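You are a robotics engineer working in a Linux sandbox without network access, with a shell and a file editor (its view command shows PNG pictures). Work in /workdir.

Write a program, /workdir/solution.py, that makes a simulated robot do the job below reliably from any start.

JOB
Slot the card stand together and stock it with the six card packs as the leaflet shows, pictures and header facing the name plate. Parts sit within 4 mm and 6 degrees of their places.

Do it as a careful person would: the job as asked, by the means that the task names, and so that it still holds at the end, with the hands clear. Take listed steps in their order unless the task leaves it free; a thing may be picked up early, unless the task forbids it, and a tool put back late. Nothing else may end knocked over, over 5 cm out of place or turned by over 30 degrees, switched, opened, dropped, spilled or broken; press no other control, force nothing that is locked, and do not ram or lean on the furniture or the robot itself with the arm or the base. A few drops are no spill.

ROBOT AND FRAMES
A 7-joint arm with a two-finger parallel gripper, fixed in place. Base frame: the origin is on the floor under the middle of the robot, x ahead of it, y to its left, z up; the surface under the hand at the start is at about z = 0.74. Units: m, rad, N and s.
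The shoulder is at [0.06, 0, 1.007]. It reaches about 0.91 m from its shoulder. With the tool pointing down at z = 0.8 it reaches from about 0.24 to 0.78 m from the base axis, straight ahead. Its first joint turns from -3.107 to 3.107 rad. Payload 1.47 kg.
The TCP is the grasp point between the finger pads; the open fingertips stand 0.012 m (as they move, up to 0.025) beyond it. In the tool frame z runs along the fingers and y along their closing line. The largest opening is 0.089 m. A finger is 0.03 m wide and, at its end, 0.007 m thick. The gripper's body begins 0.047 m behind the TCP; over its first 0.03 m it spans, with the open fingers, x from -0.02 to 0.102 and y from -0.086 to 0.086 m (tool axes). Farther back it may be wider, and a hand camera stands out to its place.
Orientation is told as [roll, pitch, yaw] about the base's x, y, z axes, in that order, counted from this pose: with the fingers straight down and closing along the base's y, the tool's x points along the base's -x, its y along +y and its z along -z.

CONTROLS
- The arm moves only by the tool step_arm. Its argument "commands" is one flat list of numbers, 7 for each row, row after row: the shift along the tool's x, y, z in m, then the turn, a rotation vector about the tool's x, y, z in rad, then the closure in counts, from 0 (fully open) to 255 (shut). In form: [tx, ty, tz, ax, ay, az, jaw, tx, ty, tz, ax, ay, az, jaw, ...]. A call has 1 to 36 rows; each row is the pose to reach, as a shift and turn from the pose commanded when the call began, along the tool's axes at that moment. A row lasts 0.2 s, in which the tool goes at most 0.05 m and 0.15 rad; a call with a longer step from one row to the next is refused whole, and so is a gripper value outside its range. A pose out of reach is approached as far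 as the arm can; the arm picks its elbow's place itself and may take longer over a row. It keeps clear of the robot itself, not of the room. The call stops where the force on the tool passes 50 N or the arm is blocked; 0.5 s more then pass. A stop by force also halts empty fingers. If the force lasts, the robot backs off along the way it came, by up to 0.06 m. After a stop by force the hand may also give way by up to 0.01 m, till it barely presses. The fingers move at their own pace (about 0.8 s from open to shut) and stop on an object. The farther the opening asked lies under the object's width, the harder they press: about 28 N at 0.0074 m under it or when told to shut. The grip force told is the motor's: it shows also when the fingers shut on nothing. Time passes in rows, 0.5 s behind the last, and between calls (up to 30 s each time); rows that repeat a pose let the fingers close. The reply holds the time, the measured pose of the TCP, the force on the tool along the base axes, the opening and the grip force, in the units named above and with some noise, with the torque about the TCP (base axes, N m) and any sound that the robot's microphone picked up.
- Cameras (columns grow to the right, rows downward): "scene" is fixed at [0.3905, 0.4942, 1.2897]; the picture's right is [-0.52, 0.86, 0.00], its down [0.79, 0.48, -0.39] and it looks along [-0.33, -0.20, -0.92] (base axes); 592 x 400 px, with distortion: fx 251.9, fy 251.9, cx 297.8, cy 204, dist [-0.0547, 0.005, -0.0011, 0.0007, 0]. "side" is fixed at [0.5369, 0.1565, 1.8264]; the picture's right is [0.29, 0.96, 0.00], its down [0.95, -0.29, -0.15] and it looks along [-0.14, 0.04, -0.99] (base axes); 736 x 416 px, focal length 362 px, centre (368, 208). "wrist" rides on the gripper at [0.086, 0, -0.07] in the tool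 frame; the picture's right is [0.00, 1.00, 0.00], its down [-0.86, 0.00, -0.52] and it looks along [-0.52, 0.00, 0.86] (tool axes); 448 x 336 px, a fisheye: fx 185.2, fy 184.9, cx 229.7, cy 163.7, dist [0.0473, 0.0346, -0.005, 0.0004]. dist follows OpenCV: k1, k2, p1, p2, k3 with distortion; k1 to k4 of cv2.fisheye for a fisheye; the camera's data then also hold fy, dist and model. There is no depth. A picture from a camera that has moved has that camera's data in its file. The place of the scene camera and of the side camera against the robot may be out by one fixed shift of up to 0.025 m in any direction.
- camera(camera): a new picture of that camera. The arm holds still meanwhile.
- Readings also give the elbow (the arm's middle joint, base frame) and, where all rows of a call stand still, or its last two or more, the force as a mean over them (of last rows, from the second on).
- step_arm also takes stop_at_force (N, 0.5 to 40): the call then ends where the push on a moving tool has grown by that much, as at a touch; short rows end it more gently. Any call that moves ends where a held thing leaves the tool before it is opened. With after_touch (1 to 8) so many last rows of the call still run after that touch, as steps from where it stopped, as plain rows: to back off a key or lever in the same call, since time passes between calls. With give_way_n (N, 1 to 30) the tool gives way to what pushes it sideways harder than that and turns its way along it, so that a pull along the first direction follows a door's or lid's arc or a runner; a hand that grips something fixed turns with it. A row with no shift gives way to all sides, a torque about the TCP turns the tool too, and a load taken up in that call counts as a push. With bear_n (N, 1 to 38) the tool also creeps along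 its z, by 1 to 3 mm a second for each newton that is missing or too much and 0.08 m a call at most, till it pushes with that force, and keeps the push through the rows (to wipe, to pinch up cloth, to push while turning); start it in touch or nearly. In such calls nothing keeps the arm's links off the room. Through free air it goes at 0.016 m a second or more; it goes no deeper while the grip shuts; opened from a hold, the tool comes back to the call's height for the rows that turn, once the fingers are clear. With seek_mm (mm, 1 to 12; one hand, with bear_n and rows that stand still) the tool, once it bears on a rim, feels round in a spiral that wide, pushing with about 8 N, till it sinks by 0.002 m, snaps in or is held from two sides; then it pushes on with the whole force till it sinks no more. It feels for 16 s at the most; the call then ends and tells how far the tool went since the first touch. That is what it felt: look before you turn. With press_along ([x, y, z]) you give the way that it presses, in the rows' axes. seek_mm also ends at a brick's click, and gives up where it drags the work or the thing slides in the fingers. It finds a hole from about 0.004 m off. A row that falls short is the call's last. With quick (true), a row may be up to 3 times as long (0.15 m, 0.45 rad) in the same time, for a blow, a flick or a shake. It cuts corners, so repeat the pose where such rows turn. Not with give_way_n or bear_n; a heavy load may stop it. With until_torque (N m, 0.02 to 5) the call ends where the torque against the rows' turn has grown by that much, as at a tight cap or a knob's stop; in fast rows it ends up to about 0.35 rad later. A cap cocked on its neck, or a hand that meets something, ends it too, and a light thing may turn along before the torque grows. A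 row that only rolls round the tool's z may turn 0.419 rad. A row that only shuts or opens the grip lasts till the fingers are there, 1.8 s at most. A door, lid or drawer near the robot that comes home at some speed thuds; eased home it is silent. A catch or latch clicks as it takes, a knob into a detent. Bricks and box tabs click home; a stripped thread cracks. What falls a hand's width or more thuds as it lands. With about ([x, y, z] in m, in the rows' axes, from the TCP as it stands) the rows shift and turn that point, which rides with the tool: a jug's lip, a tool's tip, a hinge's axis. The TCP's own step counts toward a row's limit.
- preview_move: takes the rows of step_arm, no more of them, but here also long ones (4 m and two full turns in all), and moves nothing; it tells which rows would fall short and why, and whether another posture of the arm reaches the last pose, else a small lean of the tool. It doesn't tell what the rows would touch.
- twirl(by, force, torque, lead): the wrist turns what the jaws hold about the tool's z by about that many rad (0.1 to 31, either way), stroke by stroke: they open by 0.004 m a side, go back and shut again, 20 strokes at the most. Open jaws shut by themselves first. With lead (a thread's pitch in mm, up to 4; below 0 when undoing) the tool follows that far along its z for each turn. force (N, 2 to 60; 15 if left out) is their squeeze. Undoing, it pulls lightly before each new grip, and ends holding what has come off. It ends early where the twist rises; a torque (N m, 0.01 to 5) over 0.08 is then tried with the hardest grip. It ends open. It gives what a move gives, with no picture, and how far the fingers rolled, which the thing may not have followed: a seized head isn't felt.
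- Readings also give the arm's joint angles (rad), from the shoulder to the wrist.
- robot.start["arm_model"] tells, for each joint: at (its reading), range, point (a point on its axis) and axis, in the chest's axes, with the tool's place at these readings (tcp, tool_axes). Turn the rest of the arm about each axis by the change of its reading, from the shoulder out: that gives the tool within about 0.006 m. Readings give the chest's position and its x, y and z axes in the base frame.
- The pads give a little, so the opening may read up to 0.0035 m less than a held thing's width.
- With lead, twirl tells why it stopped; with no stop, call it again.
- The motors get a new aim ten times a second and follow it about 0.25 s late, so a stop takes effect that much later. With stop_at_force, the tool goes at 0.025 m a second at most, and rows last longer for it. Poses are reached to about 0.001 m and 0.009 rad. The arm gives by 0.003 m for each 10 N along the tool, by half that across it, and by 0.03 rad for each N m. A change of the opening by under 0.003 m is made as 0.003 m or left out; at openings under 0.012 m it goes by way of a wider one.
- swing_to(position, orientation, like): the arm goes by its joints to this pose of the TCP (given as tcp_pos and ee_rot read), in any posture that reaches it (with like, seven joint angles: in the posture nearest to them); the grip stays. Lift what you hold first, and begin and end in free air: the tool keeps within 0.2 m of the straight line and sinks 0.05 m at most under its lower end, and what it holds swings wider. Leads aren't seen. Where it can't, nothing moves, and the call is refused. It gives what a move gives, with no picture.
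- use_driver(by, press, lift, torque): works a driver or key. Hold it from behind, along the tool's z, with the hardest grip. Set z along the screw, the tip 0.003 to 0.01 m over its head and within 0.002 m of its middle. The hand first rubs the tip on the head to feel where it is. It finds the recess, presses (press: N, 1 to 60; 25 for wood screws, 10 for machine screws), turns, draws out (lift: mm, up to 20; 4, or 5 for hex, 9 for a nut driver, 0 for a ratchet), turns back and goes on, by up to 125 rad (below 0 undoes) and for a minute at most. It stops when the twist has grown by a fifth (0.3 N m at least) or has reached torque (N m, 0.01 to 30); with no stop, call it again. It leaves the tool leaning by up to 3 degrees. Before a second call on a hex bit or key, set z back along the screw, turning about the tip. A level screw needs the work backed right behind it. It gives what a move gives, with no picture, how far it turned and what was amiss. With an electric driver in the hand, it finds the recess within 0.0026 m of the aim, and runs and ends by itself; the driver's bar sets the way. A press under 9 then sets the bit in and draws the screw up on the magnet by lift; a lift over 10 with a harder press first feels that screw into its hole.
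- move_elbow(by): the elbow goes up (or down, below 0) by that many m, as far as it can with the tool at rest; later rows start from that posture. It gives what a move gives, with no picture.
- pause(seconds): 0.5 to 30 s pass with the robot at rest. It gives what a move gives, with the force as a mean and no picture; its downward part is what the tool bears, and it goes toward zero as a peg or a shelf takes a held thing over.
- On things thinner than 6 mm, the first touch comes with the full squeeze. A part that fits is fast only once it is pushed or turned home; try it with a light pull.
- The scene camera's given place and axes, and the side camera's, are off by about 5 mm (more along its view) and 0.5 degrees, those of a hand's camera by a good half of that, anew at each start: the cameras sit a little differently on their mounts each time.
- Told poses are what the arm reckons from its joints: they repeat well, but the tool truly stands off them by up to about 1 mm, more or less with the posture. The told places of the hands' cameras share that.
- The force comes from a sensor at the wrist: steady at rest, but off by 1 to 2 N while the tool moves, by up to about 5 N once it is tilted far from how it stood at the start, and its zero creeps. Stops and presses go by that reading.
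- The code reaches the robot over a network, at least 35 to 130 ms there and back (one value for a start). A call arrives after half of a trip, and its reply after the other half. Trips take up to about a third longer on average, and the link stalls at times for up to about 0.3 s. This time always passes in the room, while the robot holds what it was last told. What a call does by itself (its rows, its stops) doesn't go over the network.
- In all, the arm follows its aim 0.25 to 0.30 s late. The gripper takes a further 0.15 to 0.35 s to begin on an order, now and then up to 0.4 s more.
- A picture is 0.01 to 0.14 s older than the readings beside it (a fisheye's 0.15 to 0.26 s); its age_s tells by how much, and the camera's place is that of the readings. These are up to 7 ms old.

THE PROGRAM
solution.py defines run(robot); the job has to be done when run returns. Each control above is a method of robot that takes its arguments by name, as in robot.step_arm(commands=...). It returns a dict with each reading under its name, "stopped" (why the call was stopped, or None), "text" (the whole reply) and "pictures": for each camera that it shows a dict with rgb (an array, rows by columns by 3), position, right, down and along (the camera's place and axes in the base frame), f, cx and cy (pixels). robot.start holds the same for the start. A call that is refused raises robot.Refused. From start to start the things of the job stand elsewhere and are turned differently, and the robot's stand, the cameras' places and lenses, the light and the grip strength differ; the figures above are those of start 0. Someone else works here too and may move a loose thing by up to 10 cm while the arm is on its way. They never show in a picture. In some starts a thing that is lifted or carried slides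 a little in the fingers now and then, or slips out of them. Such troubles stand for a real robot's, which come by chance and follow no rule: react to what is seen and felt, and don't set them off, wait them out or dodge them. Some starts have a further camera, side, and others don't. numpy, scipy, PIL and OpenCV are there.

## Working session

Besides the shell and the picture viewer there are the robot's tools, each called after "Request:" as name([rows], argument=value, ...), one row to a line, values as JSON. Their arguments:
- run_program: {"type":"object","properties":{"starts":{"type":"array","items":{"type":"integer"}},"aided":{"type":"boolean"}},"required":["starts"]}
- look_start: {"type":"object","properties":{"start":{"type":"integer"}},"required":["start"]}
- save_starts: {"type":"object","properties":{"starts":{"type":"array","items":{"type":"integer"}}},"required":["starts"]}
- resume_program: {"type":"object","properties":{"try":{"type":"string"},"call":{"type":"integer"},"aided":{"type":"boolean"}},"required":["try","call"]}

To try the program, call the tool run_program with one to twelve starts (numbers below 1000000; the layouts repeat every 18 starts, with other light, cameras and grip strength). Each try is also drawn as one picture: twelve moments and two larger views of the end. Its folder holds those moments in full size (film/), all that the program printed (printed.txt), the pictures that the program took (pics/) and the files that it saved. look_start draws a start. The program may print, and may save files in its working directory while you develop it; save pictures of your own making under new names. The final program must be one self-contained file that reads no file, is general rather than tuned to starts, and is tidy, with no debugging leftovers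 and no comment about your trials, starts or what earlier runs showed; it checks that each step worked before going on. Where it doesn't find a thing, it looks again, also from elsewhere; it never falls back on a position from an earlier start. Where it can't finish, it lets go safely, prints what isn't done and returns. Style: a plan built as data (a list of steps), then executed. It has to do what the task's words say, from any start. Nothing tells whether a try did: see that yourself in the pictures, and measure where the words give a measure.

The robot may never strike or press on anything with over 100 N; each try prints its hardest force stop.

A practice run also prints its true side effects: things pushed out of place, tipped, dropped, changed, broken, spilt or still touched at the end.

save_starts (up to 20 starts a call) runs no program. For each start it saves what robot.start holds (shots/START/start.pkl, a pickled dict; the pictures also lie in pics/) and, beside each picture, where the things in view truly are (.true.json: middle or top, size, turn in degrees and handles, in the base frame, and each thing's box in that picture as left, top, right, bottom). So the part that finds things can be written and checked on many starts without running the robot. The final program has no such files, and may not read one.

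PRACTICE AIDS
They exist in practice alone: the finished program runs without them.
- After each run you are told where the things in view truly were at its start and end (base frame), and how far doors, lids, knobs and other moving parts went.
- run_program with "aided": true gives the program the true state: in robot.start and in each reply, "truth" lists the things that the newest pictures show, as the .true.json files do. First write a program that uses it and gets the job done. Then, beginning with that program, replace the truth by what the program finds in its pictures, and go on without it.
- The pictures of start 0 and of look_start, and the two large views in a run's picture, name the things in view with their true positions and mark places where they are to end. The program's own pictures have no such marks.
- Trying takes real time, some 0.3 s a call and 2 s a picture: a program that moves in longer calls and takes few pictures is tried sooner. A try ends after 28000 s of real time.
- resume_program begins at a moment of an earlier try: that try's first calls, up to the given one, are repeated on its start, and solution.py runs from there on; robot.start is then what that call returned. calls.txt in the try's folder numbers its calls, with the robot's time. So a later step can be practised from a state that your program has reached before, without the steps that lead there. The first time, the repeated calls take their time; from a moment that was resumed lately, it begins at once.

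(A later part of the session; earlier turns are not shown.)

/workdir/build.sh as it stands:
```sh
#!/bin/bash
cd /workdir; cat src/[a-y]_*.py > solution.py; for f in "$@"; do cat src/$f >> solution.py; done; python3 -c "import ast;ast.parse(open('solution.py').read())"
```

```bash
cd /workdir && grep -n "find\|\*\*\|adjust" runs/083_start163/detail.txt | sed -n '13,60p' | cut -c1-190; sed -n 105,270p src/i_eyes.py
```

```text
14:adjust 10 #11 0.7 2.6 1.0 -0.2 -0.2 0.1 rack:0.98 low :0.88 tall:0.79 tall:0.78 left:0.84 righ:0.87 head:0.84 plin:0.99 stra:0.96 stra:0.96 sunf:0.99 sunf:0.94 rose:0.98 rose:0.89 shel:0.
24:adjust 3 #18 0.7 2.6 1.0 -0.2 -0.2 0.1 rack:0.97 low :0.73 tall:0.82 tall:0.78 left:0.90 righ:0.89 head:0.88 plin:0.95 stra:0.97 stra:0.95 sunf:0.96 sunf:0.95 rose:0.92 rose:0.71 shel:0.9
25:adjust 3 #18 0.7 2.6 1.0 -0.2 -0.2 0.1 rack:0.96 low :0.73 tall:0.84 tall:0.78 left:0.90 righ:0.89 head:0.88 plin:0.95 stra:0.96 stra:0.94 sunf:0.96 sunf:0.95 rose:0.92 rose:0.73 shel:0.9
26:** review left side redo []
33:** t137 #20 TROUBLE the part slipped out of the fingers right side z0.963
35:** lose right side
37:adjust 3 #23 0.7 2.6 1.0 -0.2 -0.2 0.1 rack:0.86 low :0.75 tall:0.89 tall:0.84 left:0.84 head:0.80 plin:0.97 stra:0.00 stra:0.89 sunf:0.00 sunf:0.91 rose:0.75 rose:0.83 shel:0.92 shel:0.9
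38:  find right side False 3 0.45/49 6s [ 94.3 512.7 753.6 -30.7 -99.4 -37.9] sound 0.00
39:  find right side False 7 0.31/269 15s [117.3 731.3 753.  112.7 -26.   80.7] sound 0.00
40:  find right side False 13 0.63/238 29s [ 92.4 601.  760.2 110.1  49.7 -88. ] sound 0.61
41:  find right side False 19 0.36/454 45s [187.6 278.7 762.3  46.4 -90.9  20.9] sound 0.00
42:adjust 19 #39 0.7 2.6 1.0 -0.2 -0.2 0.1 rack:0.87 low :0.88 tall:0.88 tall:0.85 left:0.83 head:0.78 plin:0.96 stra:0.96 stra:0.94 sunf:0.97 sunf:0.93 rose:0.97 rose:0.91 shel:0.96 shel:0.
43:** t292 #39 TROUBLE no right side can be taken None z1.032
47:adjust 3 #42 0.7 2.6 1.0 -0.2 -0.2 0.1 rack:0.80 low :0.98 tall:0.87 tall:0.93 left:0.77 head:0.82 plin:0.96 stra:0.94 stra:0.95 sunf:0.95 sunf:0.88 rose:0.00 rose:0.00 shel:0.88 shel:0.9
48:  find right side False 3 0.59/159 7s [ 87.  512.7 778.3 -34.6 -86.1 -29.7] sound 0.00
49:  find right side False 7 0.39/560 17s [ 20.6 663.2 805.3 117.5  58.1  18.3] sound 0.00
50:  find right side False 13 0.68/183 31s [ 94.8 598.  762.   50.  -97.   29. ] sound 0.61
51:  find right side False 19 0.63/849 44s [ 186.4  279.2  762.7 -104.9  -36.9 -104.5] sound 0.00
52:adjust 19 #58 0.7 2.6 1.0 -0.2 -0.2 0.1 rack:0.86 low :0.91 tall:0.87 tall:0.87 left:0.83 head:0.79 plin:0.96 stra:0.96 stra:0.97 sunf:0.97 sunf:0.92 rose:0.97 rose:0.91 shel:0.96 shel:0.
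53:** t478 #58 TROUBLE no right side can be taken None z1.031
56:adjust 3 #61 0.7 2.6 1.0 -0.2 -0.2 0.1 rack:0.84 low :0.93 tall:0.94 tall:0.83 left:0.75 head:0.74 plin:0.98 stra:0.95 stra:0.86 sunf:0.96 sunf:0.89 rose:0.91 rose:0.79 shel:0.93 shel:0.9
57:  find right side False 3 0.34/387 7s [ 41.7 656.4 805.6  89.3  54.4  19.7] sound 0.00
58:  find right side False 7 0.62/415 18s [ 159.6  644.5  742.1  -26.2  -21.3 -156.8] sound 0.56
59:  find right side False 13 0.31/399 32s [215.5 402.1 775.1  30.9  93.5 -42.2] sound 0.00
60:  find right side False 19 0.34/704 46s [ 117.   336.6  807.9 -110.5    6.8  -66.9] sound 0.00
61:adjust 19 #77 0.7 2.6 1.0 -0.2 -0.2 0.1 rack:0.87 low :0.87 tall:0.86 tall:0.83 left:0.82 head:0.76 plin:0.97 stra:0.97 stra:0.95 sunf:0.98 sunf:0.93 rose:0.97 rose:0.91 shel:0.96 shel:0.
62:** t664 #77 TROUBLE no right side can be taken None z1.031
65:adjust 3 #80 0.7 2.6 1.0 -0.2 -0.2 0.1 rack:0.83 low :0.50 tall:0.90 tall:0.89 left:0.84 head:0.79 plin:0.96 stra:0.00 stra:0.80 sunf:0.00 sunf:0.90 rose:0.82 rose:0.86 shel:0.91 shel:0.9
66:  find right side False 3 0.24/88 8s [ 70.6 715.5 777.5 117.2 -22.5  66.7] sound 0.00
67:  find right side True 7 0.92/834 18s [ 134.7  632.   761.8  -28.1  -12.8 -129.2] sound 0.90
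68:adjust 7 #84 0.7 2.6 1.0 -0.2 -0.2 0.1 rack:0.99 low :0.92 tall:0.86 tall:0.89 left:0.84 head:0.88 plin:0.96 stra:0.00 stra:0.88 sunf:0.95 sunf:0.90 rose:0.82 rose:0.85 shel:0.90 shel:0.9
69:** move right side aside w5 lean 38>30 f0
123:adjust 3 #113 0.7 2.6 1.0 -0.2 -0.2 0.1 rack:0.99 low :0.81 tall:0.94 tall:0.95 left:0.77 head:0.90 plin:0.87 stra:0.96 stra:0.98 sunf:0.97 sunf:0.95 rose:0.96 rose:0.87 shel:0.95 shel:0
124:adjust 3 #113 0.7 2.6 1.0 -0.2 -0.2 0.1 rack:0.99 low :0.82 tall:0.94 tall:0.95 left:0.75 head:0.90 plin:0.87 stra:0.96 stra:0.98 sunf:0.98 sunf:0.94 rose:0.97 rose:0.88 shel:0.93 shel:0
125:** review header redo []
141:** t1014 #120 TROUBLE the part slipped out of the fingers shelf z0.828
143:** lose shelf
145:adjust 3 #123 0.7 2.6 1.0 -0.2 -0.2 0.1 rack:0.98 low :0.36 tall:0.69 tall:0.79 left:0.85 head:0.86 plin:0.89 stra:0.88 stra:0.95 sunf:0.93 sunf:0.89 rose:0.95 rose:0.98 shel:0.00 shel:0
146:  find shelf True 3 0.96/282 0s [588.  319.3 747.1   0.2  -0.2 134. ] sound 0.92
147:adjust 3 #123 0.7 2.6 1.0 -0.2 -0.2 0.1 rack:0.98 low :0.27 tall:0.67 tall:0.75 left:0.83 head:0.85 plin:0.88 stra:0.88 stra:0.95 sunf:0.93 sunf:0.90 rose:0.95 rose:0.98 shel:0.00 shel:0
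150:** lose shelf
151:** t1048 #124 TROUBLE the shelf is not where it was None z0.854
154:adjust 3 #127 0.7 2.6 1.0 -0.2 -0.2 0.1 rack:0.99 low :0.91 tall:0.88 tall:0.96 left:0.76 head:0.83 plin:0.84 stra:0.00 stra:0.85 sunf:0.71 sunf:0.95 rose:0.91 rose:0.93 shel:0.25 righ:0
155:  find shelf True 3 0.96/243 1s [280.9 524.1 748.3  -0.7   0.1 -35.7] sound 0.89
156:adjust 3 #127 0.7 2.6 1.0 -0.2 -0.2 0.1 rack:0.99 low :0.88 tall:0.88 tall:0.95 left:0.76 head:0.81 plin:0.82 stra:0.00 stra:0.87 sunf:0.71 sunf:0.96 rose:0.94 rose:0.95 shel:0.25 righ:0
181:** swung shelf -0.0 0.1 -0.3 0.5 0.1 0.1
261:adjust 3 #182 0.7 2.6 1.0 -0.2 -0.2 0.1 rack:0.99 low :0.75 tall:0.68 tall:0.67 left:0.74 head:0.89 plin:0.95 stra:0.93 stra:0.95 sunf:0.96 sunf:0.94 rose:0.90 rose:0.84 shel:0.59 righ:0
262:adjust 3 #182 0.7 2.6 1.0 -0.2 -0.2 0.1 rack:0.99 low :0.74 tall:0.66 tall:0.65 left:0.76 head:0.89 plin:0.96 stra:0.92 stra:0.94 sunf:0.96 sunf:0.95 rose:0.91 rose:0.81 shel:0.59 righ:0

    def circle(self, target, spins=(-100, 0, 100)):
        """Pictures of a place from several sides."""
        bearing = np.arctan2(target[1], target[0] - SHOULDER[0])
        return self.views((target + 0.27 * Z + 0.11 * turn(Z, bearing + spin * DEG)[:3, 0], target, (spin,))
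                          for spin in sorted(spins, reverse=bool(self.arm.spin > 0)))

    def tour(self, spins=range(-150, 151, 30)):
        """Pictures of the whole bench."""
        return self.views((*apply(self.bench.pose, view), spins) for view in VIEWS)

    def find_bench(self):
        """Looks down from high up till it has seen the whole mat. Gives the last picture."""
        blue, bearing = blue_ground(self.look()), to_polar(self.arm.aim)[1]
        for swing in (0, 0, 25, -25, 60, -60, 100, -100):
            if blue.sum() > 300:
                bearing = np.arctan2(*(GROUND[blue].mean(0) - SHOULDER)[1::-1])
            eye = apply(flat(SHOULDER[0], 0, 1.2, np.clip(bearing + swing * DEG, -2.6, 2.6)), 0.44 * X)
            pose = vantage(eye, eye - Z, (0,), 0)
            self.arm.follow(sum(arch_over(self.arm.aim, pose, 1.09, self.arm.spin), []), 0.16)
            picture = self.look()
            blue |= blue_ground(picture)
            pose = mat_frame(GROUND[blue]) if blue.sum() > 2000 else None
            if pose is not None:
                self.bench = Body("bench", BENCH, pose)
                self.things = [self.bench, Body("leaflet", LEAFLET, pose @ LEAFLET_PLACE)]
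                return picture
        raise Trouble("the mat is nowhere to be seen")

    def calibrate(self, pictures):
        """Fits mat, leaflet and the camera's mount together, from several guesses of how deep the camera sits."""
        bench, leaflet = self.things
        guess, fits = bench.pose, []
        for depth in (-11, -6, -1, 4, 9):
            bench.local, leaflet.local, self.mount.local = guess, guess @ LEAFLET_PLACE, CAMERA @ shift(z=depth * MM)
            for size in (6, 3):
                free = {bench: give(size, size, yaw=size / 6), leaflet: give(size, size, size / 3, 1, 0, size / 6),
                        self.mount: MOUNTING}
                found = fit(pictures, self.things, self.things, free)
            fits.append((sum(found.values())[0].sum(), depth, bench.local, leaflet.local, self.mount.local))
        bench.local, leaflet.local, self.mount.local = max(fits)[2:]

    def adjust(self, pictures, mount=False):
        """Fits all things, and the hand in each picture, to these pictures."""
        free = {self.mount: MOUNTING} if mount else {}
        free.update({picture.hand: 0.6 * SWAY for picture in pictures})
        free.update({body: looseness(body) for body in self.movable()})
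        return fit(pictures, self.things[2:], self.things, free)

    def lose(self, body):
        """Notes that a thing, with what rides on it, is not where it was."""
        self.missing.append([body] + [other for other in self.things if body in other.chain()[1:]])
        self.things = [other for other in self.things if other not in self.missing[-1]]

    def hints(self, body):
        """Where a lost thing is likely to be: where it was, and the slots and places that take it."""
        poses = [body.pose] if body.pose[2, 3] else []
        if poses and body.shape in GRIPS:
            poses += [self.rack.pose @ slot for name, slot in RACK_SLOTS if name == body.name]
            poses += [self.place(step) for step in FITTINGS if step.part == body.name]
        return poses

    def place(self, step):
        return self.plinth.pose @ shift(*np.multiply(step.place, MM))

    def in_place(self, step, body, distance, angle):
        middle = shift(*body.shape.boxes[:, 0].mean(0))
        errors = [apart(self.place(step) @ flip @ middle, body.pose @ middle) for flip in FLIPS[:1 + step.reversible]]
        return np.less(errors, (distance, angle)).all(1).any()

    def read(self, pictures, body):
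        """Sets a pack's pose right by its print. Tells whether it had been wrong."""
        change = true_turn(pictures, body, self.things) if body.shape is PACK else None
        if change is not None:
            body.local = body.local @ change
        return change is not None

    def locate(self, pictures, least):
        """Searches these pictures for what is missing, for as long as that finds more that fits well enough."""
        found = []
        while self.missing:
            sights, count = [Sight(picture, self.white, self.things) for picture in pictures], len(found)
            for family in list(self.missing):
                body, before = family[0], family[0].pose
                enough = 1 if body in self.doubted else GOOD_FIT
                if find(sights, family, self.things, self.hints(body), enough) >= least:
                    self.missing.remove(family)
                    self.things += family
                    found.append((body, before))
                    for sight, member in itertools.product(sights, family):
                        sight.cover(member.name, member.pose, member.shape.boxes)
                else:
                    body.put(before)
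            if len(found) == count:
                break
        for body, before in found:
            pose = settled(body)
            body.put(body.pose if pose is None else pose)
            if body.shape is PACK:
                body.put(max(body.pose @ QUARTERS, key=lambda pose: pose[:3, 2] @ before[:3, 2]))
                self.read(pictures, body)

    def search(self, pictures, *targets):
        """Locates what is missing. While something is not found, looks round the targets, then over the whole bench.

        A fair fit will do only after the last look.
        """
        self.locate(pictures, GOOD_FIT)
        looks = [functools.partial(self.circle, target, (-150, -50, 50, 150)) for target in targets]
        looks += [functools.partial(self.tour, spins) for spins in ((-30, 0, 30), (-120, 120))]
        for look in looks:
            if self.missing:
                pictures = pictures + look()
                self.locate(pictures, FAIR_FIT if look is looks[-1] else GOOD_FIT)
        return pictures

    def survey(self):
        """Finds the bench, then the rack with its panels and the plinth, then the shelves and the packs."""
        self.arm.open_to(0.004)
        pictures = [self.find_bench(), *self.tour()]
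        self.white = white_of(pictures)
        self.calibrate(pictures)
        self.rack, self.plinth = Body("rack", RACK, np.eye(4)), Body("plinth", PLINTH, np.eye(4))
        panels = [Body(name, SHAPES[name], slot, self.rack) for name, slot in RACK_SLOTS]
        self.missing = [[self.rack, *panels], [self.plinth]]
        pictures = self.search(pictures)
        if self.missing:
            raise Trouble(f"the {self.missing[0][0].name} is nowhere to be seen")
        pictures += self.circle(self.plinth.pose[:3, 3])
        self.adjust(pictures, mount=True)
        self.missing = [[Body(step.part, SHAPES[step.part], np.eye(4))]
                        for step in FITTINGS[::-1] if SHAPES[step.part] in (SHELF, PACK)]
        self.adjust(self.search(pictures), mount=True)

    def take_stock(self, target):
        """Looks round a place, finds again what has moved, and notes which parts are still in the stand.

        The boards in the stand lie in shade: one counts as gone only if it is looked at, and then found elsewhere.
        """
        self.spread(0.004)
        pictures = self.circle(target, next(self.rounds))
        shaded = [body for body in self.placed.values() if body.shape is not PACK]
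        for body, found in self.adjust(pictures).items():
            judged = body not in shaded or np.linalg.norm(body.pose[:3, 3] - target) < 0.02
            plain = body in self.loose() or body in shaded and body.shape is not SHELF
            if judged and body in self.movable() and amiss(found, 0.6 if plain else 0.45):
                self.lose(body)
        pictures = self.search(pictures, target)
        for family in [family for family in self.missing if family[0] in shaded]:
            self.missing.remove(family)
            self.things += family
        self.adjust(pictures)
        for step, body in list(self.placed.items()):
            if body not in self.things or not self.in_place(step, body, 0.008, 10 * DEG):
                body.put(self.placed.pop(step).pose)
        for step, body in itertools.product(FITTINGS, self.loose()):
            if body.name == step.part and step not in self.placed and self.in_place(step, body, *TOLERANCE):
                self.placed[step] = body
        for body in self.placed.values():
            body.put(body.pose, self.plinth)
        return pictures
```

```bash
cd /workdir && rm -rf src_bak_ctx16 && cp -r src src_bak_ctx16 && awk 'length>120' src/[a-y]_*.py | wc -l && ./build.sh z_dev.py
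```

```text
0
```

Request:
run_program(starts=[336,337,338,339,340,341,342,343,344,345,346,347], aided=true)

```text
start 336: the program ran to its end; ended at 744 s after 413 calls; force stops 0; side effects: none; picture: runs/084_start336/film.png
truly, at the start (base frame, m): stand plinth middle [0.371, 0.22, 0.755], turned 84.0 degrees; stepped side middle [0.231, 0.446, 0.824], turned -135.0 degrees; stepped side middle [0.275, 0.489, 0.824], turned -135.0 degrees; low rail middle [0.134, 0.349, 0.771], turned -45.0 degrees; tall rail middle [0.166, 0.381, 0.788], turned -45.0 degrees; tall rail middle [0.198, 0.413, 0.788], turned -45.0 degrees; header panel middle [0.312, 0.526, 0.814], turned -45.0 degrees; divided shelf middle [0.628, 0.136, 0.772], turned -45.0 degrees; strawberry card pack middle [0.49, 0.083, 0.784], turned -42.0 degrees; strawberry card pack middle [0.534, -0.075, 0.784], turned -149.0 degrees; divided shelf middle [0.717, 0.053, 0.772], turned 47.0 degrees; sunflower card pack middle [0.769, 0.197, 0.784], turned -129.0 degrees; sunflower card pack middle [0.606, 0.06, 0.784], turned -64.0 degrees; divided shelf middle [0.495, 0.355, 0.772], turned -45.0 degrees; rose card pack middle [0.636, 0.215, 0.784], turned 142.0 degrees; rose card pack middle [0.699, 0.137, 0.784], turned -28.0 degrees
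truly, at the end (base frame, m): stand plinth middle [0.372, 0.22, 0.755], turned 84.0 degrees; stepped side middle [0.363, 0.14, 0.825], turned 84.0 degrees; stepped side middle [0.379, 0.301, 0.825], turned 84.0 degrees; low rail middle [0.424, 0.215, 0.786], turned -96.0 degrees; tall rail middle [0.388, 0.218, 0.803], turned -96.0 degrees; tall rail middle [0.354, 0.222, 0.837], turned -96.0 degrees; header panel middle [0.319, 0.225, 0.897], turned 84.0 degrees; divided shelf middle [0.371, 0.22, 0.83], turned 84.0 degrees; strawberry card pack middle [0.401, 0.173, 0.813], turned 84.0 degrees; strawberry card pack middle [0.41, 0.259, 0.813], turned 84.0 degrees; divided shelf middle [0.336, 0.224, 0.864], turned -96.0 degrees; sunflower card pack middle [0.367, 0.177, 0.847], turned 84.0 degrees; sunflower card pack middle [0.375, 0.263, 0.847], turned 84.0 degrees; divided shelf middle [0.405, 0.217, 0.796], turned -96.0 degrees; rose card pack middle [0.333, 0.181, 0.881], turned 84.0 degrees; rose card pack middle [0.342, 0.266, 0.881], turned 85.0 degrees
The stand is built and stocked.
review left side redo []; review right side redo []; review tall rail redo []; t361 #51 TROUBLE the part slipped out of the fingers shelf z0.924; lose shelf; t559 #83 TROUBLE the part slipped out of the fingers sunflower pack z0.995; lose sunflower pack; centred strawberry pack; centred strawberry pack | worst 2.0

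start 337: the program ran to its end; ended at 780 s after 419 calls; force stops 0; side effects: none; picture: runs/084_start337/film.png
truly, at the start (base frame, m): stand plinth middle [0.464, 0.346, 0.755], turned 153.0 degrees; stepped side middle [0.301, 0.538, 0.824], turned -132.0 degrees; stepped side middle [0.342, 0.584, 0.824], turned -132.0 degrees; low rail middle [0.209, 0.437, 0.771], turned -42.0 degrees; tall rail middle [0.239, 0.47, 0.788], turned -42.0 degrees; tall rail middle [0.269, 0.504, 0.788], turned -42.0 degrees; header panel middle [0.377, 0.622, 0.814], turned -42.0 degrees; divided shelf middle [0.714, 0.25, 0.772], turned -42.0 degrees; strawberry card pack middle [0.625, 0.194, 0.784], turned -128.0 degrees; strawberry card pack middle [0.554, 0.066, 0.784], turned -50.0 degrees; divided shelf middle [0.758, 0.298, 0.772], turned -42.0 degrees; sunflower card pack middle [0.856, 0.28, 0.784], turned -32.0 degrees; sunflower card pack middle [0.535, 0.142, 0.784], turned -46.0 degrees; divided shelf middle [0.595, 0.446, 0.772], turned 118.0 degrees; rose card pack middle [0.718, 0.168, 0.784], turned -76.0 degrees; rose card pack middle [0.678, 0.014, 0.784], turned -143.0 degrees
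truly, at the end (base frame, m): stand plinth middle [0.464, 0.346, 0.755], turned 153.0 degrees; stepped side middle [0.536, 0.31, 0.825], turned 153.0 degrees; stepped side middle [0.391, 0.382, 0.825], turned 153.0 degrees; low rail middle [0.487, 0.393, 0.786], turned -26.0 degrees; tall rail middle [0.471, 0.361, 0.803], turned -26.0 degrees; tall rail middle [0.456, 0.33, 0.837], turned -26.0 degrees; header panel middle [0.44, 0.299, 0.897], turned 154.0 degrees; divided shelf middle [0.464, 0.345, 0.83], turned 154.0 degrees; strawberry card pack middle [0.443, 0.396, 0.813], turned 154.0 degrees; strawberry card pack middle [0.519, 0.358, 0.813], turned 154.0 degrees; divided shelf middle [0.448, 0.314, 0.864], turned 154.0 degrees; sunflower card pack middle [0.426, 0.364, 0.847], turned 155.0 degrees; sunflower card pack middle [0.504, 0.328, 0.847], turned 154.0 degrees; divided shelf middle [0.479, 0.377, 0.796], turned 154.0 degrees; rose card pack middle [0.41, 0.334, 0.881], turned 154.0 degrees; rose card pack middle [0.487, 0.296, 0.881], turned 154.0 degrees
The stand is built and stocked.
move sunflower pack aside w76 lean 45>45 f0; t97 #13 TROUBLE the part slipped out of the fingers sunflower pack z0.907; lose sunflower pack; move sunflower pack aside w76 lean 45>45 f0; review left side redo []; review right side redo [] | worst 1.5

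start 338: the program ran to its end; ended at 757 s after 389 calls; force stops 0; side effects: none; picture: runs/084_start338/film.png
truly, at the start (base frame, m): stand plinth middle [0.544, 0.152, 0.755], turned -32.0 degrees; stepped side middle [0.392, 0.38, 0.824], turned -134.0 degrees; stepped side middle [0.435, 0.425, 0.824], turned -134.0 degrees; low rail middle [0.297, 0.282, 0.771], turned -44.0 degrees; tall rail middle [0.328, 0.314, 0.788], turned -44.0 degrees; tall rail middle [0.36, 0.347, 0.788], turned -44.0 degrees; header panel middle [0.47, 0.462, 0.814], turned -44.0 degrees; divided shelf middle [0.796, 0.08, 0.772], turned -44.0 degrees; strawberry card pack middle [0.66, 0.024, 0.784], turned -41.0 degrees; strawberry card pack middle [0.698, -0.102, 0.784], turned -48.0 degrees; divided shelf middle [0.916, 0.113, 0.772], turned -32.0 degrees; sunflower card pack middle [0.657, -0.115, 0.784], turned 137.0 degrees; sunflower card pack middle [0.615, -0.023, 0.784], turned -48.0 degrees; divided shelf middle [0.658, 0.296, 0.772], turned -44.0 degrees; rose card pack middle [0.726, 0.057, 0.784], turned 97.0 degrees; rose card pack middle [0.781, -0.048, 0.784], turned -51.0 degrees
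truly, at the end (base frame, m): stand plinth middle [0.544, 0.152, 0.755], turned -32.0 degrees; stepped side middle [0.476, 0.195, 0.825], turned -32.0 degrees; stepped side middle [0.613, 0.11, 0.825], turned -32.0 degrees; low rail middle [0.517, 0.108, 0.786], turned -32.0 degrees; tall rail middle [0.535, 0.138, 0.803], turned 148.0 degrees; tall rail middle [0.554, 0.168, 0.837], turned 148.0 degrees; header panel middle [0.572, 0.197, 0.897], turned -32.0 degrees; divided shelf middle [0.527, 0.124, 0.796], turned -32.0 degrees; strawberry card pack middle [0.489, 0.145, 0.813], turned -32.0 degrees; strawberry card pack middle [0.563, 0.099, 0.813], turned -31.0 degrees; divided shelf middle [0.564, 0.182, 0.864], turned -32.0 degrees; sunflower card pack middle [0.582, 0.129, 0.847], turned -32.0 degrees; sunflower card pack middle [0.508, 0.176, 0.847], turned -32.0 degrees; divided shelf middle [0.545, 0.153, 0.83], turned 148.0 degrees; rose card pack middle [0.6, 0.159, 0.881], turned -32.0 degrees; rose card pack middle [0.527, 0.205, 0.881], turned -32.0 degrees
The stand is built and stocked.
move shelf aside w29 lean 62>62 f2; review left side redo []; review right side redo []; review tall rail redo []; t485 #66 TROUBLE the part slipped out of the fingers rose pack z1.048; lose rose pack; t627 #89 TROUBLE the part slipped out of the fingers sunflower pack z1.024; lose sunflower pack | worst 2.1

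start 339: the program ran to its end; ended at 650 s after 339 calls; force stops 0; side effects: none; picture: runs/084_start339/film.png
truly, at the start (base frame, m): stand plinth middle [0.442, 0.134, 0.755], turned 45.0 degrees; stepped side middle [0.299, 0.389, 0.824], turned -135.0 degrees; stepped side middle [0.342, 0.433, 0.824], turned -135.0 degrees; low rail middle [0.203, 0.292, 0.771], turned -45.0 degrees; tall rail middle [0.235, 0.324, 0.788], turned -45.0 degrees; tall rail middle [0.266, 0.356, 0.788], turned -45.0 degrees; header panel middle [0.379, 0.47, 0.814], turned -45.0 degrees; divided shelf middle [0.7, 0.084, 0.772], turned -45.0 degrees; strawberry card pack middle [0.563, 0.029, 0.784], turned -42.0 degrees; strawberry card pack middle [0.561, -0.082, 0.784], turned -157.0 degrees; divided shelf middle [0.834, 0.154, 0.772], turned 4.0 degrees; sunflower card pack middle [0.661, -0.077, 0.784], turned 155.0 degrees; sunflower card pack middle [0.517, -0.017, 0.784], turned -49.0 degrees; divided shelf middle [0.564, 0.302, 0.772], turned -45.0 degrees; rose card pack middle [0.621, 0.05, 0.784], turned -82.0 degrees; rose card pack middle [0.626, -0.15, 0.784], turned 103.0 degrees
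truly, at the end (base frame, m): stand plinth middle [0.442, 0.134, 0.755], turned 45.0 degrees; stepped side middle [0.385, 0.077, 0.825], turned 45.0 degrees; stepped side middle [0.499, 0.191, 0.825], turned 45.0 degrees; low rail middle [0.479, 0.097, 0.786], turned 45.0 degrees; tall rail middle [0.454, 0.122, 0.803], turned 45.0 degrees; tall rail middle [0.43, 0.147, 0.837], turned -135.0 degrees; header panel middle [0.405, 0.171, 0.897], turned 45.0 degrees; divided shelf middle [0.417, 0.159, 0.864], turned 45.0 degrees; strawberry card pack middle [0.436, 0.079, 0.813], turned 46.0 degrees; strawberry card pack middle [0.497, 0.139, 0.813], turned 45.0 degrees; divided shelf middle [0.466, 0.11, 0.796], turned -135.0 degrees; sunflower card pack middle [0.473, 0.164, 0.847], turned 46.0 degrees; sunflower card pack middle [0.412, 0.104, 0.847], turned 45.0 degrees; divided shelf middle [0.442, 0.134, 0.83], turned -135.0 degrees; rose card pack middle [0.448, 0.189, 0.881], turned 46.0 degrees; rose card pack middle [0.386, 0.129, 0.881], turned 45.0 degrees
The stand is built and stocked.
review left side redo []; review header redo []; move shelf aside w29 lean 25>25 f0 | worst 1.5

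start 340: the program ran to its end; ended at 916 s after 411 calls; force stops 0; side effects: none; picture: runs/084_start340/film.png
truly, at the start (base frame, m): stand plinth middle [0.524, -0.015, 0.755], turned -90.0 degrees; stepped side middle [0.543, 0.235, 0.824], turned 180.0 degrees; stepped side middle [0.605, 0.234, 0.824], turned 180.0 degrees; low rail middle [0.406, 0.236, 0.771], turned -90.0 degrees; tall rail middle [0.451, 0.235, 0.788], turned -90.0 degrees; tall rail middle [0.496, 0.235, 0.788], turned -90.0 degrees; header panel middle [0.656, 0.234, 0.814], turned -90.0 degrees; divided shelf middle [0.614, -0.297, 0.772], turned 89.0 degrees; strawberry card pack middle [0.471, -0.237, 0.784], turned 95.0 degrees; strawberry card pack middle [0.42, -0.453, 0.75], turned -10.0 degrees; divided shelf middle [0.667, -0.266, 0.772], turned -90.0 degrees; sunflower card pack middle [0.541, -0.292, 0.784], turned -159.0 degrees; sunflower card pack middle [0.38, -0.296, 0.784], turned 103.0 degrees; divided shelf middle [0.664, -0.016, 0.772], turned -90.0 degrees; rose card pack middle [0.425, -0.257, 0.784], turned 95.0 degrees; rose card pack middle [0.551, -0.456, 0.75], turned -172.0 degrees
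truly, at the end (base frame, m): stand plinth middle [0.525, -0.015, 0.755], turned -91.0 degrees; stepped side middle [0.526, 0.066, 0.825], turned -91.0 degrees; stepped side middle [0.525, -0.096, 0.825], turned -91.0 degrees; low rail middle [0.473, -0.015, 0.786], turned 90.0 degrees; tall rail middle [0.508, -0.015, 0.803], turned 89.0 degrees; tall rail middle [0.543, -0.015, 0.837], turned 89.0 degrees; header panel middle [0.578, -0.016, 0.897], turned -91.0 degrees; divided shelf middle [0.526, -0.016, 0.83], turned -90.0 degrees; strawberry card pack middle [0.491, 0.03, 0.813], turned -90.0 degrees; strawberry card pack middle [0.49, -0.056, 0.813], turned -91.0 degrees; divided shelf middle [0.561, -0.016, 0.864], turned -91.0 degrees; sunflower card pack middle [0.525, -0.058, 0.847], turned -92.0 degrees; sunflower card pack middle [0.526, 0.027, 0.847], turned -90.0 degrees; divided shelf middle [0.491, -0.014, 0.796], turned 89.0 degrees; rose card pack middle [0.561, 0.028, 0.881], turned -91.0 degrees; rose card pack middle [0.56, -0.057, 0.881], turned -91.0 degrees
The stand is built and stocked.
move rose pack aside w76 lean 15>15 f2; move rose pack aside w76 lean 35>55 f0; move strawberry pack aside w76 lean 30>60 f0; read turned strawberry pack; move strawberry pack aside w76 lean 35>55 f1; move strawberry pack aside w76 lean 28>62 f0 | worst 2.1

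start 341: the program ran to its end; ended at 727 s after 375 calls; force stops 0; side effects: none; picture: runs/084_start341/film.png
truly, at the start (base frame, m): stand plinth middle [0.554, 0.123, 0.755], turned 143.0 degrees; stepped side middle [0.393, 0.348, 0.824], turned -133.0 degrees; stepped side middle [0.436, 0.393, 0.824], turned -133.0 degrees; low rail middle [0.3, 0.249, 0.771], turned -43.0 degrees; tall rail middle [0.331, 0.282, 0.788], turned -43.0 degrees; tall rail middle [0.361, 0.315, 0.788], turned -43.0 degrees; header panel middle [0.471, 0.431, 0.814], turned -43.0 degrees; divided shelf middle [0.801, 0.051, 0.772], turned -43.0 degrees; strawberry card pack middle [0.684, -0.015, 0.784], turned -128.0 degrees; strawberry card pack middle [0.79, -0.157, 0.784], turned -145.0 degrees; divided shelf middle [0.926, 0.04, 0.772], turned 116.0 degrees; sunflower card pack middle [0.766, -0.02, 0.784], turned -12.0 degrees; sunflower card pack middle [0.62, -0.053, 0.784], turned -47.0 degrees; divided shelf middle [0.634, 0.251, 0.772], turned 133.0 degrees; rose card pack middle [0.762, -0.117, 0.784], turned -137.0 degrees; rose card pack middle [0.68, -0.111, 0.784], turned 30.0 degrees
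truly, at the end (base frame, m): stand plinth middle [0.555, 0.123, 0.755], turned 143.0 degrees; stepped side middle [0.619, 0.074, 0.825], turned 143.0 degrees; stepped side middle [0.49, 0.172, 0.825], turned 143.0 degrees; low rail middle [0.586, 0.164, 0.786], turned 143.0 degrees; tall rail middle [0.565, 0.136, 0.803], turned -37.0 degrees; tall rail middle [0.544, 0.109, 0.837], turned -37.0 degrees; header panel middle [0.523, 0.081, 0.897], turned 143.0 degrees; divided shelf middle [0.576, 0.15, 0.796], turned 143.0 degrees; strawberry card pack middle [0.542, 0.176, 0.813], turned 142.0 degrees; strawberry card pack middle [0.61, 0.124, 0.813], turned 143.0 degrees; divided shelf middle [0.534, 0.094, 0.864], turned -37.0 degrees; sunflower card pack middle [0.521, 0.149, 0.847], turned 143.0 degrees; sunflower card pack middle [0.589, 0.097, 0.847], turned 143.0 degrees; divided shelf middle [0.554, 0.122, 0.83], turned 143.0 degrees; rose card pack middle [0.5, 0.121, 0.881], turned 142.0 degrees; rose card pack middle [0.569, 0.07, 0.881], turned 143.0 degrees
The stand is built and stocked.
move shelf aside w4 lean 45>45 f0; review left side redo []; review right side redo []; review tall rail redo []; centred strawberry pack | worst 1.3

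start 342: the program ran to its end; ended at 792 s after 409 calls; force stops 0; side effects: none; picture: runs/084_start342/film.png
truly, at the start (base frame, m): stand plinth middle [0.458, 0.323, 0.755], turned 149.0 degrees; stepped side middle [0.274, 0.508, 0.824], turned -135.0 degrees; stepped side middle [0.318, 0.552, 0.824], turned -135.0 degrees; low rail middle [0.178, 0.411, 0.771], turned -45.0 degrees; tall rail middle [0.21, 0.443, 0.788], turned -45.0 degrees; tall rail middle [0.241, 0.475, 0.788], turned -45.0 degrees; header panel middle [0.354, 0.589, 0.814], turned -45.0 degrees; divided shelf middle [0.675, 0.202, 0.772], turned -45.0 degrees; strawberry card pack middle [0.537, 0.148, 0.784], turned -42.0 degrees; strawberry card pack middle [0.574, 0.021, 0.784], turned -49.0 degrees; divided shelf middle [0.807, 0.273, 0.772], turned 7.0 degrees; sunflower card pack middle [0.665, 0.114, 0.784], turned -42.0 degrees; sunflower card pack middle [0.653, 0.047, 0.784], turned -71.0 degrees; divided shelf middle [0.539, 0.42, 0.772], turned -45.0 degrees; rose card pack middle [0.583, 0.195, 0.784], turned -42.0 degrees; rose card pack middle [0.581, -0.047, 0.784], turned -58.0 degrees
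truly, at the end (base frame, m): stand plinth middle [0.459, 0.323, 0.755], turned 149.0 degrees; stepped side middle [0.528, 0.281, 0.825], turned 149.0 degrees; stepped side middle [0.389, 0.364, 0.825], turned 149.0 degrees; low rail middle [0.485, 0.368, 0.786], turned -31.0 degrees; tall rail middle [0.467, 0.338, 0.803], turned 149.0 degrees; tall rail middle [0.449, 0.308, 0.837], turned -31.0 degrees; header panel middle [0.431, 0.278, 0.897], turned 149.0 degrees; divided shelf middle [0.441, 0.292, 0.864], turned 149.0 degrees; strawberry card pack middle [0.515, 0.331, 0.813], turned 149.0 degrees; strawberry card pack middle [0.44, 0.375, 0.813], turned 149.0 degrees; divided shelf middle [0.476, 0.352, 0.796], turned -31.0 degrees; sunflower card pack middle [0.497, 0.302, 0.847], turned 149.0 degrees; sunflower card pack middle [0.422, 0.345, 0.847], turned 149.0 degrees; divided shelf middle [0.458, 0.322, 0.83], turned -31.0 degrees; rose card pack middle [0.403, 0.315, 0.881], turned 149.0 degrees; rose card pack middle [0.477, 0.27, 0.881], turned 149.0 degrees
The stand is built and stocked.
review left side redo []; review tall rail redo []; move shelf aside w29 lean 25>25 f0; move rose pack aside w20 lean 0>0 f0; centred strawberry pack | worst 2.1

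start 343: the program ran to its end; ended at 593 s after 316 calls; force stops 0; side effects: none; picture: runs/084_start343/film.png
truly, at the start (base frame, m): stand plinth middle [0.249, 0.343, 0.755], turned -141.0 degrees; stepped side middle [0.088, 0.597, 0.824], turned -131.0 degrees; stepped side middle [0.129, 0.644, 0.824], turned -131.0 degrees; low rail middle [-0.002, 0.494, 0.771], turned -41.0 degrees; tall rail middle [0.027, 0.528, 0.788], turned -41.0 degrees; tall rail middle [0.057, 0.562, 0.788], turned -41.0 degrees; header panel middle [0.162, 0.682, 0.814], turned -41.0 degrees; divided shelf middle [0.514, 0.302, 0.772], turned -38.0 degrees; strawberry card pack middle [0.371, 0.253, 0.784], turned -38.0 degrees; strawberry card pack middle [0.448, 0.076, 0.784], turned 82.0 degrees; divided shelf middle [0.588, 0.32, 0.772], turned -46.0 degrees; sunflower card pack middle [0.474, 0.241, 0.784], turned -125.0 degrees; sunflower card pack middle [0.34, 0.178, 0.784], turned -13.0 degrees; divided shelf middle [0.349, 0.566, 0.772], turned -40.0 degrees; rose card pack middle [0.536, 0.172, 0.784], turned 120.0 degrees; rose card pack middle [0.612, 0.392, 0.784], turned 148.0 degrees
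truly, at the end (base frame, m): stand plinth middle [0.249, 0.343, 0.755], turned -141.0 degrees; stepped side middle [0.312, 0.394, 0.825], turned -141.0 degrees; stepped side middle [0.187, 0.292, 0.825], turned -141.0 degrees; low rail middle [0.216, 0.384, 0.786], turned 39.0 degrees; tall rail middle [0.239, 0.356, 0.803], turned 39.0 degrees; tall rail middle [0.261, 0.329, 0.837], turned -141.0 degrees; header panel middle [0.283, 0.302, 0.897], turned -141.0 degrees; divided shelf middle [0.272, 0.316, 0.864], turned 39.0 degrees; strawberry card pack middle [0.194, 0.343, 0.813], turned -141.0 degrees; strawberry card pack middle [0.261, 0.397, 0.813], turned -141.0 degrees; divided shelf middle [0.251, 0.343, 0.83], turned 39.0 degrees; sunflower card pack middle [0.216, 0.317, 0.847], turned -141.0 degrees; sunflower card pack middle [0.284, 0.371, 0.847], turned -141.0 degrees; divided shelf middle [0.228, 0.37, 0.796], turned -141.0 degrees; rose card pack middle [0.306, 0.344, 0.881], turned -141.0 degrees; rose card pack middle [0.238, 0.289, 0.881], turned -141.0 degrees
The stand is built and stocked.
centred strawberry pack | worst 1.9

start 344: the program ran to its end; ended at 1020 s after 443 calls; force stops 0; side effects: none; picture: runs/084_start344/film.png
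truly, at the start (base frame, m): stand plinth middle [0.53, 0.276, 0.755], turned -45.0 degrees; stepped side middle [0.365, 0.464, 0.824], turned -135.0 degrees; stepped side middle [0.409, 0.508, 0.824], turned -135.0 degrees; low rail middle [0.269, 0.368, 0.771], turned -45.0 degrees; tall rail middle [0.301, 0.4, 0.788], turned -45.0 degrees; tall rail middle [0.332, 0.431, 0.788], turned -45.0 degrees; header panel middle [0.445, 0.544, 0.814], turned -45.0 degrees; divided shelf middle [0.764, 0.156, 0.772], turned -45.0 degrees; strawberry card pack middle [0.758, -0.031, 0.784], turned 110.0 degrees; strawberry card pack middle [0.731, -0.146, 0.75], turned -157.0 degrees; divided shelf middle [0.802, 0.035, 0.772], turned 145.0 degrees; sunflower card pack middle [0.887, 0.194, 0.784], turned -26.0 degrees; sunflower card pack middle [0.632, -0.038, 0.784], turned -79.0 degrees; divided shelf middle [0.629, 0.375, 0.772], turned -45.0 degrees; rose card pack middle [0.672, 0.148, 0.784], turned -42.0 degrees; rose card pack middle [0.692, 0.035, 0.784], turned 120.0 degrees
truly, at the end (base frame, m): stand plinth middle [0.531, 0.276, 0.755], turned -45.0 degrees; stepped side middle [0.474, 0.333, 0.825], turned -45.0 degrees; stepped side middle [0.588, 0.219, 0.825], turned -45.0 degrees; low rail middle [0.494, 0.239, 0.786], turned 135.0 degrees; tall rail middle [0.519, 0.264, 0.803], turned 135.0 degrees; tall rail middle [0.544, 0.289, 0.837], turned 135.0 degrees; header panel middle [0.568, 0.313, 0.897], turned -45.0 degrees; divided shelf middle [0.556, 0.301, 0.864], turned -45.0 degrees; strawberry card pack middle [0.537, 0.221, 0.813], turned -45.0 degrees; strawberry card pack middle [0.476, 0.281, 0.813], turned -45.0 degrees; divided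 shelf middle [0.532, 0.277, 0.83], turned 135.0 degrees; sunflower card pack middle [0.5, 0.307, 0.847], turned -45.0 degrees; sunflower card pack middle [0.562, 0.246, 0.847], turned -44.0 degrees; divided shelf middle [0.507, 0.252, 0.796], turned 135.0 degrees; rose card pack middle [0.526, 0.331, 0.881], turned -45.0 degrees; rose card pack middle [0.587, 0.271, 0.881], turned -44.0 degrees
The stand is built and stocked.
move sunflower pack aside w20 lean 45>45 f0; swung tall rail -0.5 0.2 -6.3 -0.4 1.1 -0.1; review tall rail redo []; move rose pack aside w20 lean 0>0 f0; lose strawberry pack; t542 #70 TROUBLE the strawberry pack is not where it was None z0.863; move rose pack aside w20 lean 0>0 f0; move strawberry pack aside w76 lean 0>0 f1; lose strawberry pack; t786 #100 TROUBLE the strawberry pack is not where it was None z0.785; lose strawberry pack; t839 #104 TROUBLE the strawberry pack is not where it was None z0.785; move strawberry pack aside w76 lean 28>62 f0; centred strawberry pack | worst 1.6

start 345: the program ran to its end; ended at 663 s after 327 calls; force stops 0; side effects: none; picture: runs/084_start345/film.png
truly, at the start (base frame, m): stand plinth middle [0.46, 0.205, 0.755], turned -45.0 degrees; stepped side middle [0.295, 0.393, 0.824], turned -135.0 degrees; stepped side middle [0.338, 0.437, 0.824], turned -135.0 degrees; low rail middle [0.198, 0.297, 0.771], turned -45.0 degrees; tall rail middle [0.23, 0.329, 0.788], turned -45.0 degrees; tall rail middle [0.262, 0.361, 0.788], turned -45.0 degrees; header panel middle [0.375, 0.474, 0.814], turned -45.0 degrees; divided shelf middle [0.693, 0.085, 0.772], turned -45.0 degrees; strawberry card pack middle [0.555, 0.032, 0.784], turned -42.0 degrees; strawberry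 card pack middle [0.631, 0.012, 0.784], turned -53.0 degrees; divided shelf middle [0.803, 0.147, 0.772], turned -142.0 degrees; sunflower card pack middle [0.783, -0.002, 0.784], turned 73.0 degrees; sunflower card pack middle [0.681, -0.029, 0.784], turned -131.0 degrees; divided shelf middle [0.62, 0.226, 0.772], turned 136.0 degrees; rose card pack middle [0.485, -0.048, 0.784], turned -49.0 degrees; rose card pack middle [0.718, -0.082, 0.784], turned -145.0 degrees
truly, at the end (base frame, m): stand plinth middle [0.46, 0.205, 0.755], turned -45.0 degrees; stepped side middle [0.403, 0.263, 0.825], turned -45.0 degrees; stepped side middle [0.518, 0.149, 0.825], turned -45.0 degrees; low rail middle [0.424, 0.168, 0.786], turned -45.0 degrees; tall rail middle [0.448, 0.193, 0.803], turned 135.0 degrees; tall rail middle [0.473, 0.218, 0.837], turned 135.0 degrees; header panel middle [0.498, 0.243, 0.897], turned -45.0 degrees; divided shelf middle [0.485, 0.231, 0.864], turned -45.0 degrees; strawberry card pack middle [0.405, 0.211, 0.813], turned -45.0 degrees; strawberry card pack middle [0.466, 0.15, 0.813], turned -45.0 degrees; divided shelf middle [0.436, 0.182, 0.796], turned -45.0 degrees; sunflower card pack middle [0.491, 0.176, 0.847], turned -45.0 degrees; sunflower card pack middle [0.429, 0.236, 0.847], turned -45.0 degrees; divided shelf middle [0.46, 0.206, 0.83], turned -45.0 degrees; rose card pack middle [0.455, 0.261, 0.881], turned -45.0 degrees; rose card pack middle [0.515, 0.2, 0.881], turned -46.0 degrees
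The stand is built and stocked.
swung shelf 0.0 -0.1 0.1 -0.6 0.0 -0.2; move shelf aside w29 lean 15>15 f0 | worst 1.7

start 346: the program ran to its end; ended at 683 s after 347 calls; force stops 0; side effects: none; picture: runs/084_start346/film.png
truly, at the start (base frame, m): stand plinth middle [0.495, 0.265, 0.755], turned 56.0 degrees; stepped side middle [0.368, 0.431, 0.824], turned -135.0 degrees; stepped side middle [0.412, 0.475, 0.824], turned -135.0 degrees; low rail middle [0.272, 0.335, 0.771], turned -45.0 degrees; tall rail middle [0.304, 0.366, 0.788], turned -45.0 degrees; tall rail middle [0.336, 0.398, 0.788], turned -45.0 degrees; header panel middle [0.448, 0.512, 0.814], turned -45.0 degrees; divided shelf middle [0.768, 0.124, 0.772], turned -45.0 degrees; strawberry card pack middle [0.63, 0.07, 0.784], turned -42.0 degrees; strawberry card pack middle [0.632, -0.038, 0.784], turned -115.0 degrees; divided shelf middle [0.881, 0.161, 0.772], turned 17.0 degrees; sunflower card pack middle [0.757, 0.035, 0.784], turned -42.0 degrees; sunflower card pack middle [0.757, -0.036, 0.784], turned 126.0 degrees; divided shelf middle [0.679, 0.247, 0.772], turned 44.0 degrees; rose card pack middle [0.676, 0.116, 0.784], turned -42.0 degrees; rose card pack middle [0.722, -0.096, 0.784], turned -129.0 degrees
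truly, at the end (base frame, m): stand plinth middle [0.495, 0.265, 0.755], turned 56.0 degrees; stepped side middle [0.449, 0.199, 0.825], turned 55.0 degrees; stepped side middle [0.541, 0.332, 0.825], turned 56.0 degrees; low rail middle [0.538, 0.236, 0.786], turned -124.0 degrees; tall rail middle [0.509, 0.256, 0.803], turned 56.0 degrees; tall rail middle [0.48, 0.276, 0.837], turned -124.0 degrees; header panel middle [0.451, 0.295, 0.897], turned 56.0 degrees; divided shelf middle [0.523, 0.247, 0.796], turned 56.0 degrees; strawberry card pack middle [0.548, 0.28, 0.813], turned 56.0 degrees; strawberry card pack middle [0.498, 0.21, 0.813], turned 56.0 degrees; divided shelf middle [0.465, 0.286, 0.864], turned 56.0 degrees; sunflower card pack middle [0.47, 0.23, 0.847], turned 56.0 degrees; sunflower card pack middle [0.52, 0.301, 0.847], turned 56.0 degrees; divided shelf middle [0.494, 0.266, 0.83], turned -125.0 degrees; rose card pack middle [0.441, 0.251, 0.881], turned 56.0 degrees; rose card pack middle [0.49, 0.321, 0.881], turned 57.0 degrees
The stand is built and stocked.
move shelf aside w29 lean 35>35 f0; move rose pack aside w20 lean 0>0 f0; centred strawberry pack | worst 1.7

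start 347: the program ran to its end; ended at 634 s after 321 calls; force stops 0; side effects: none; picture: runs/084_start347/film.png
truly, at the start (base frame, m): stand plinth middle [0.395, 0.319, 0.755], turned -155.0 degrees; stepped side middle [0.259, 0.5, 0.824], turned -135.0 degrees; stepped side middle [0.303, 0.543, 0.824], turned -135.0 degrees; low rail middle [0.163, 0.403, 0.771], turned -45.0 degrees; tall rail middle [0.194, 0.435, 0.788], turned -45.0 degrees; tall rail middle [0.226, 0.467, 0.788], turned -45.0 degrees; header panel middle [0.339, 0.58, 0.814], turned -45.0 degrees; divided shelf middle [0.63, 0.2, 0.772], turned 146.0 degrees; strawberry card pack middle [0.52, 0.138, 0.784], turned -42.0 degrees; strawberry card pack middle [0.615, -0.035, 0.784], turned 113.0 degrees; divided shelf middle [0.704, 0.237, 0.772], turned -45.0 degrees; sunflower card pack middle [0.789, 0.26, 0.784], turned -92.0 degrees; sunflower card pack middle [0.474, 0.092, 0.784], turned -49.0 degrees; divided shelf middle [0.523, 0.41, 0.772], turned -45.0 degrees; rose card pack middle [0.566, 0.184, 0.784], turned -42.0 degrees; rose card pack middle [0.73, 0.078, 0.784], turned -153.0 degrees
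truly, at the end (base frame, m): stand plinth middle [0.395, 0.319, 0.755], turned -155.0 degrees; stepped side middle [0.469, 0.353, 0.825], turned -155.0 degrees; stepped side middle [0.322, 0.285, 0.825], turned -155.0 degrees; low rail middle [0.374, 0.367, 0.786], turned 25.0 degrees; tall rail middle [0.388, 0.334, 0.803], turned 25.0 degrees; tall rail middle [0.403, 0.303, 0.837], turned 25.0 degrees; header panel middle [0.417, 0.271, 0.897], turned -155.0 degrees; divided shelf middle [0.41, 0.286, 0.864], turned 25.0 degrees; strawberry card pack middle [0.419, 0.369, 0.813], turned -155.0 degrees; strawberry card pack middle [0.341, 0.332, 0.813], turned -155.0 degrees; divided shelf middle [0.396, 0.318, 0.83], turned 25.0 degrees; sunflower card pack middle [0.355, 0.301, 0.847], turned -155.0 degrees; sunflower card pack middle [0.436, 0.336, 0.847], turned -156.0 degrees; divided shelf middle [0.381, 0.35, 0.796], turned 25.0 degrees; rose card pack middle [0.449, 0.305, 0.881], turned -155.0 degrees; rose card pack middle [0.37, 0.269, 0.881], turned -155.0 degrees
The stand is built and stocked.
centred strawberry pack | worst 2.2
```

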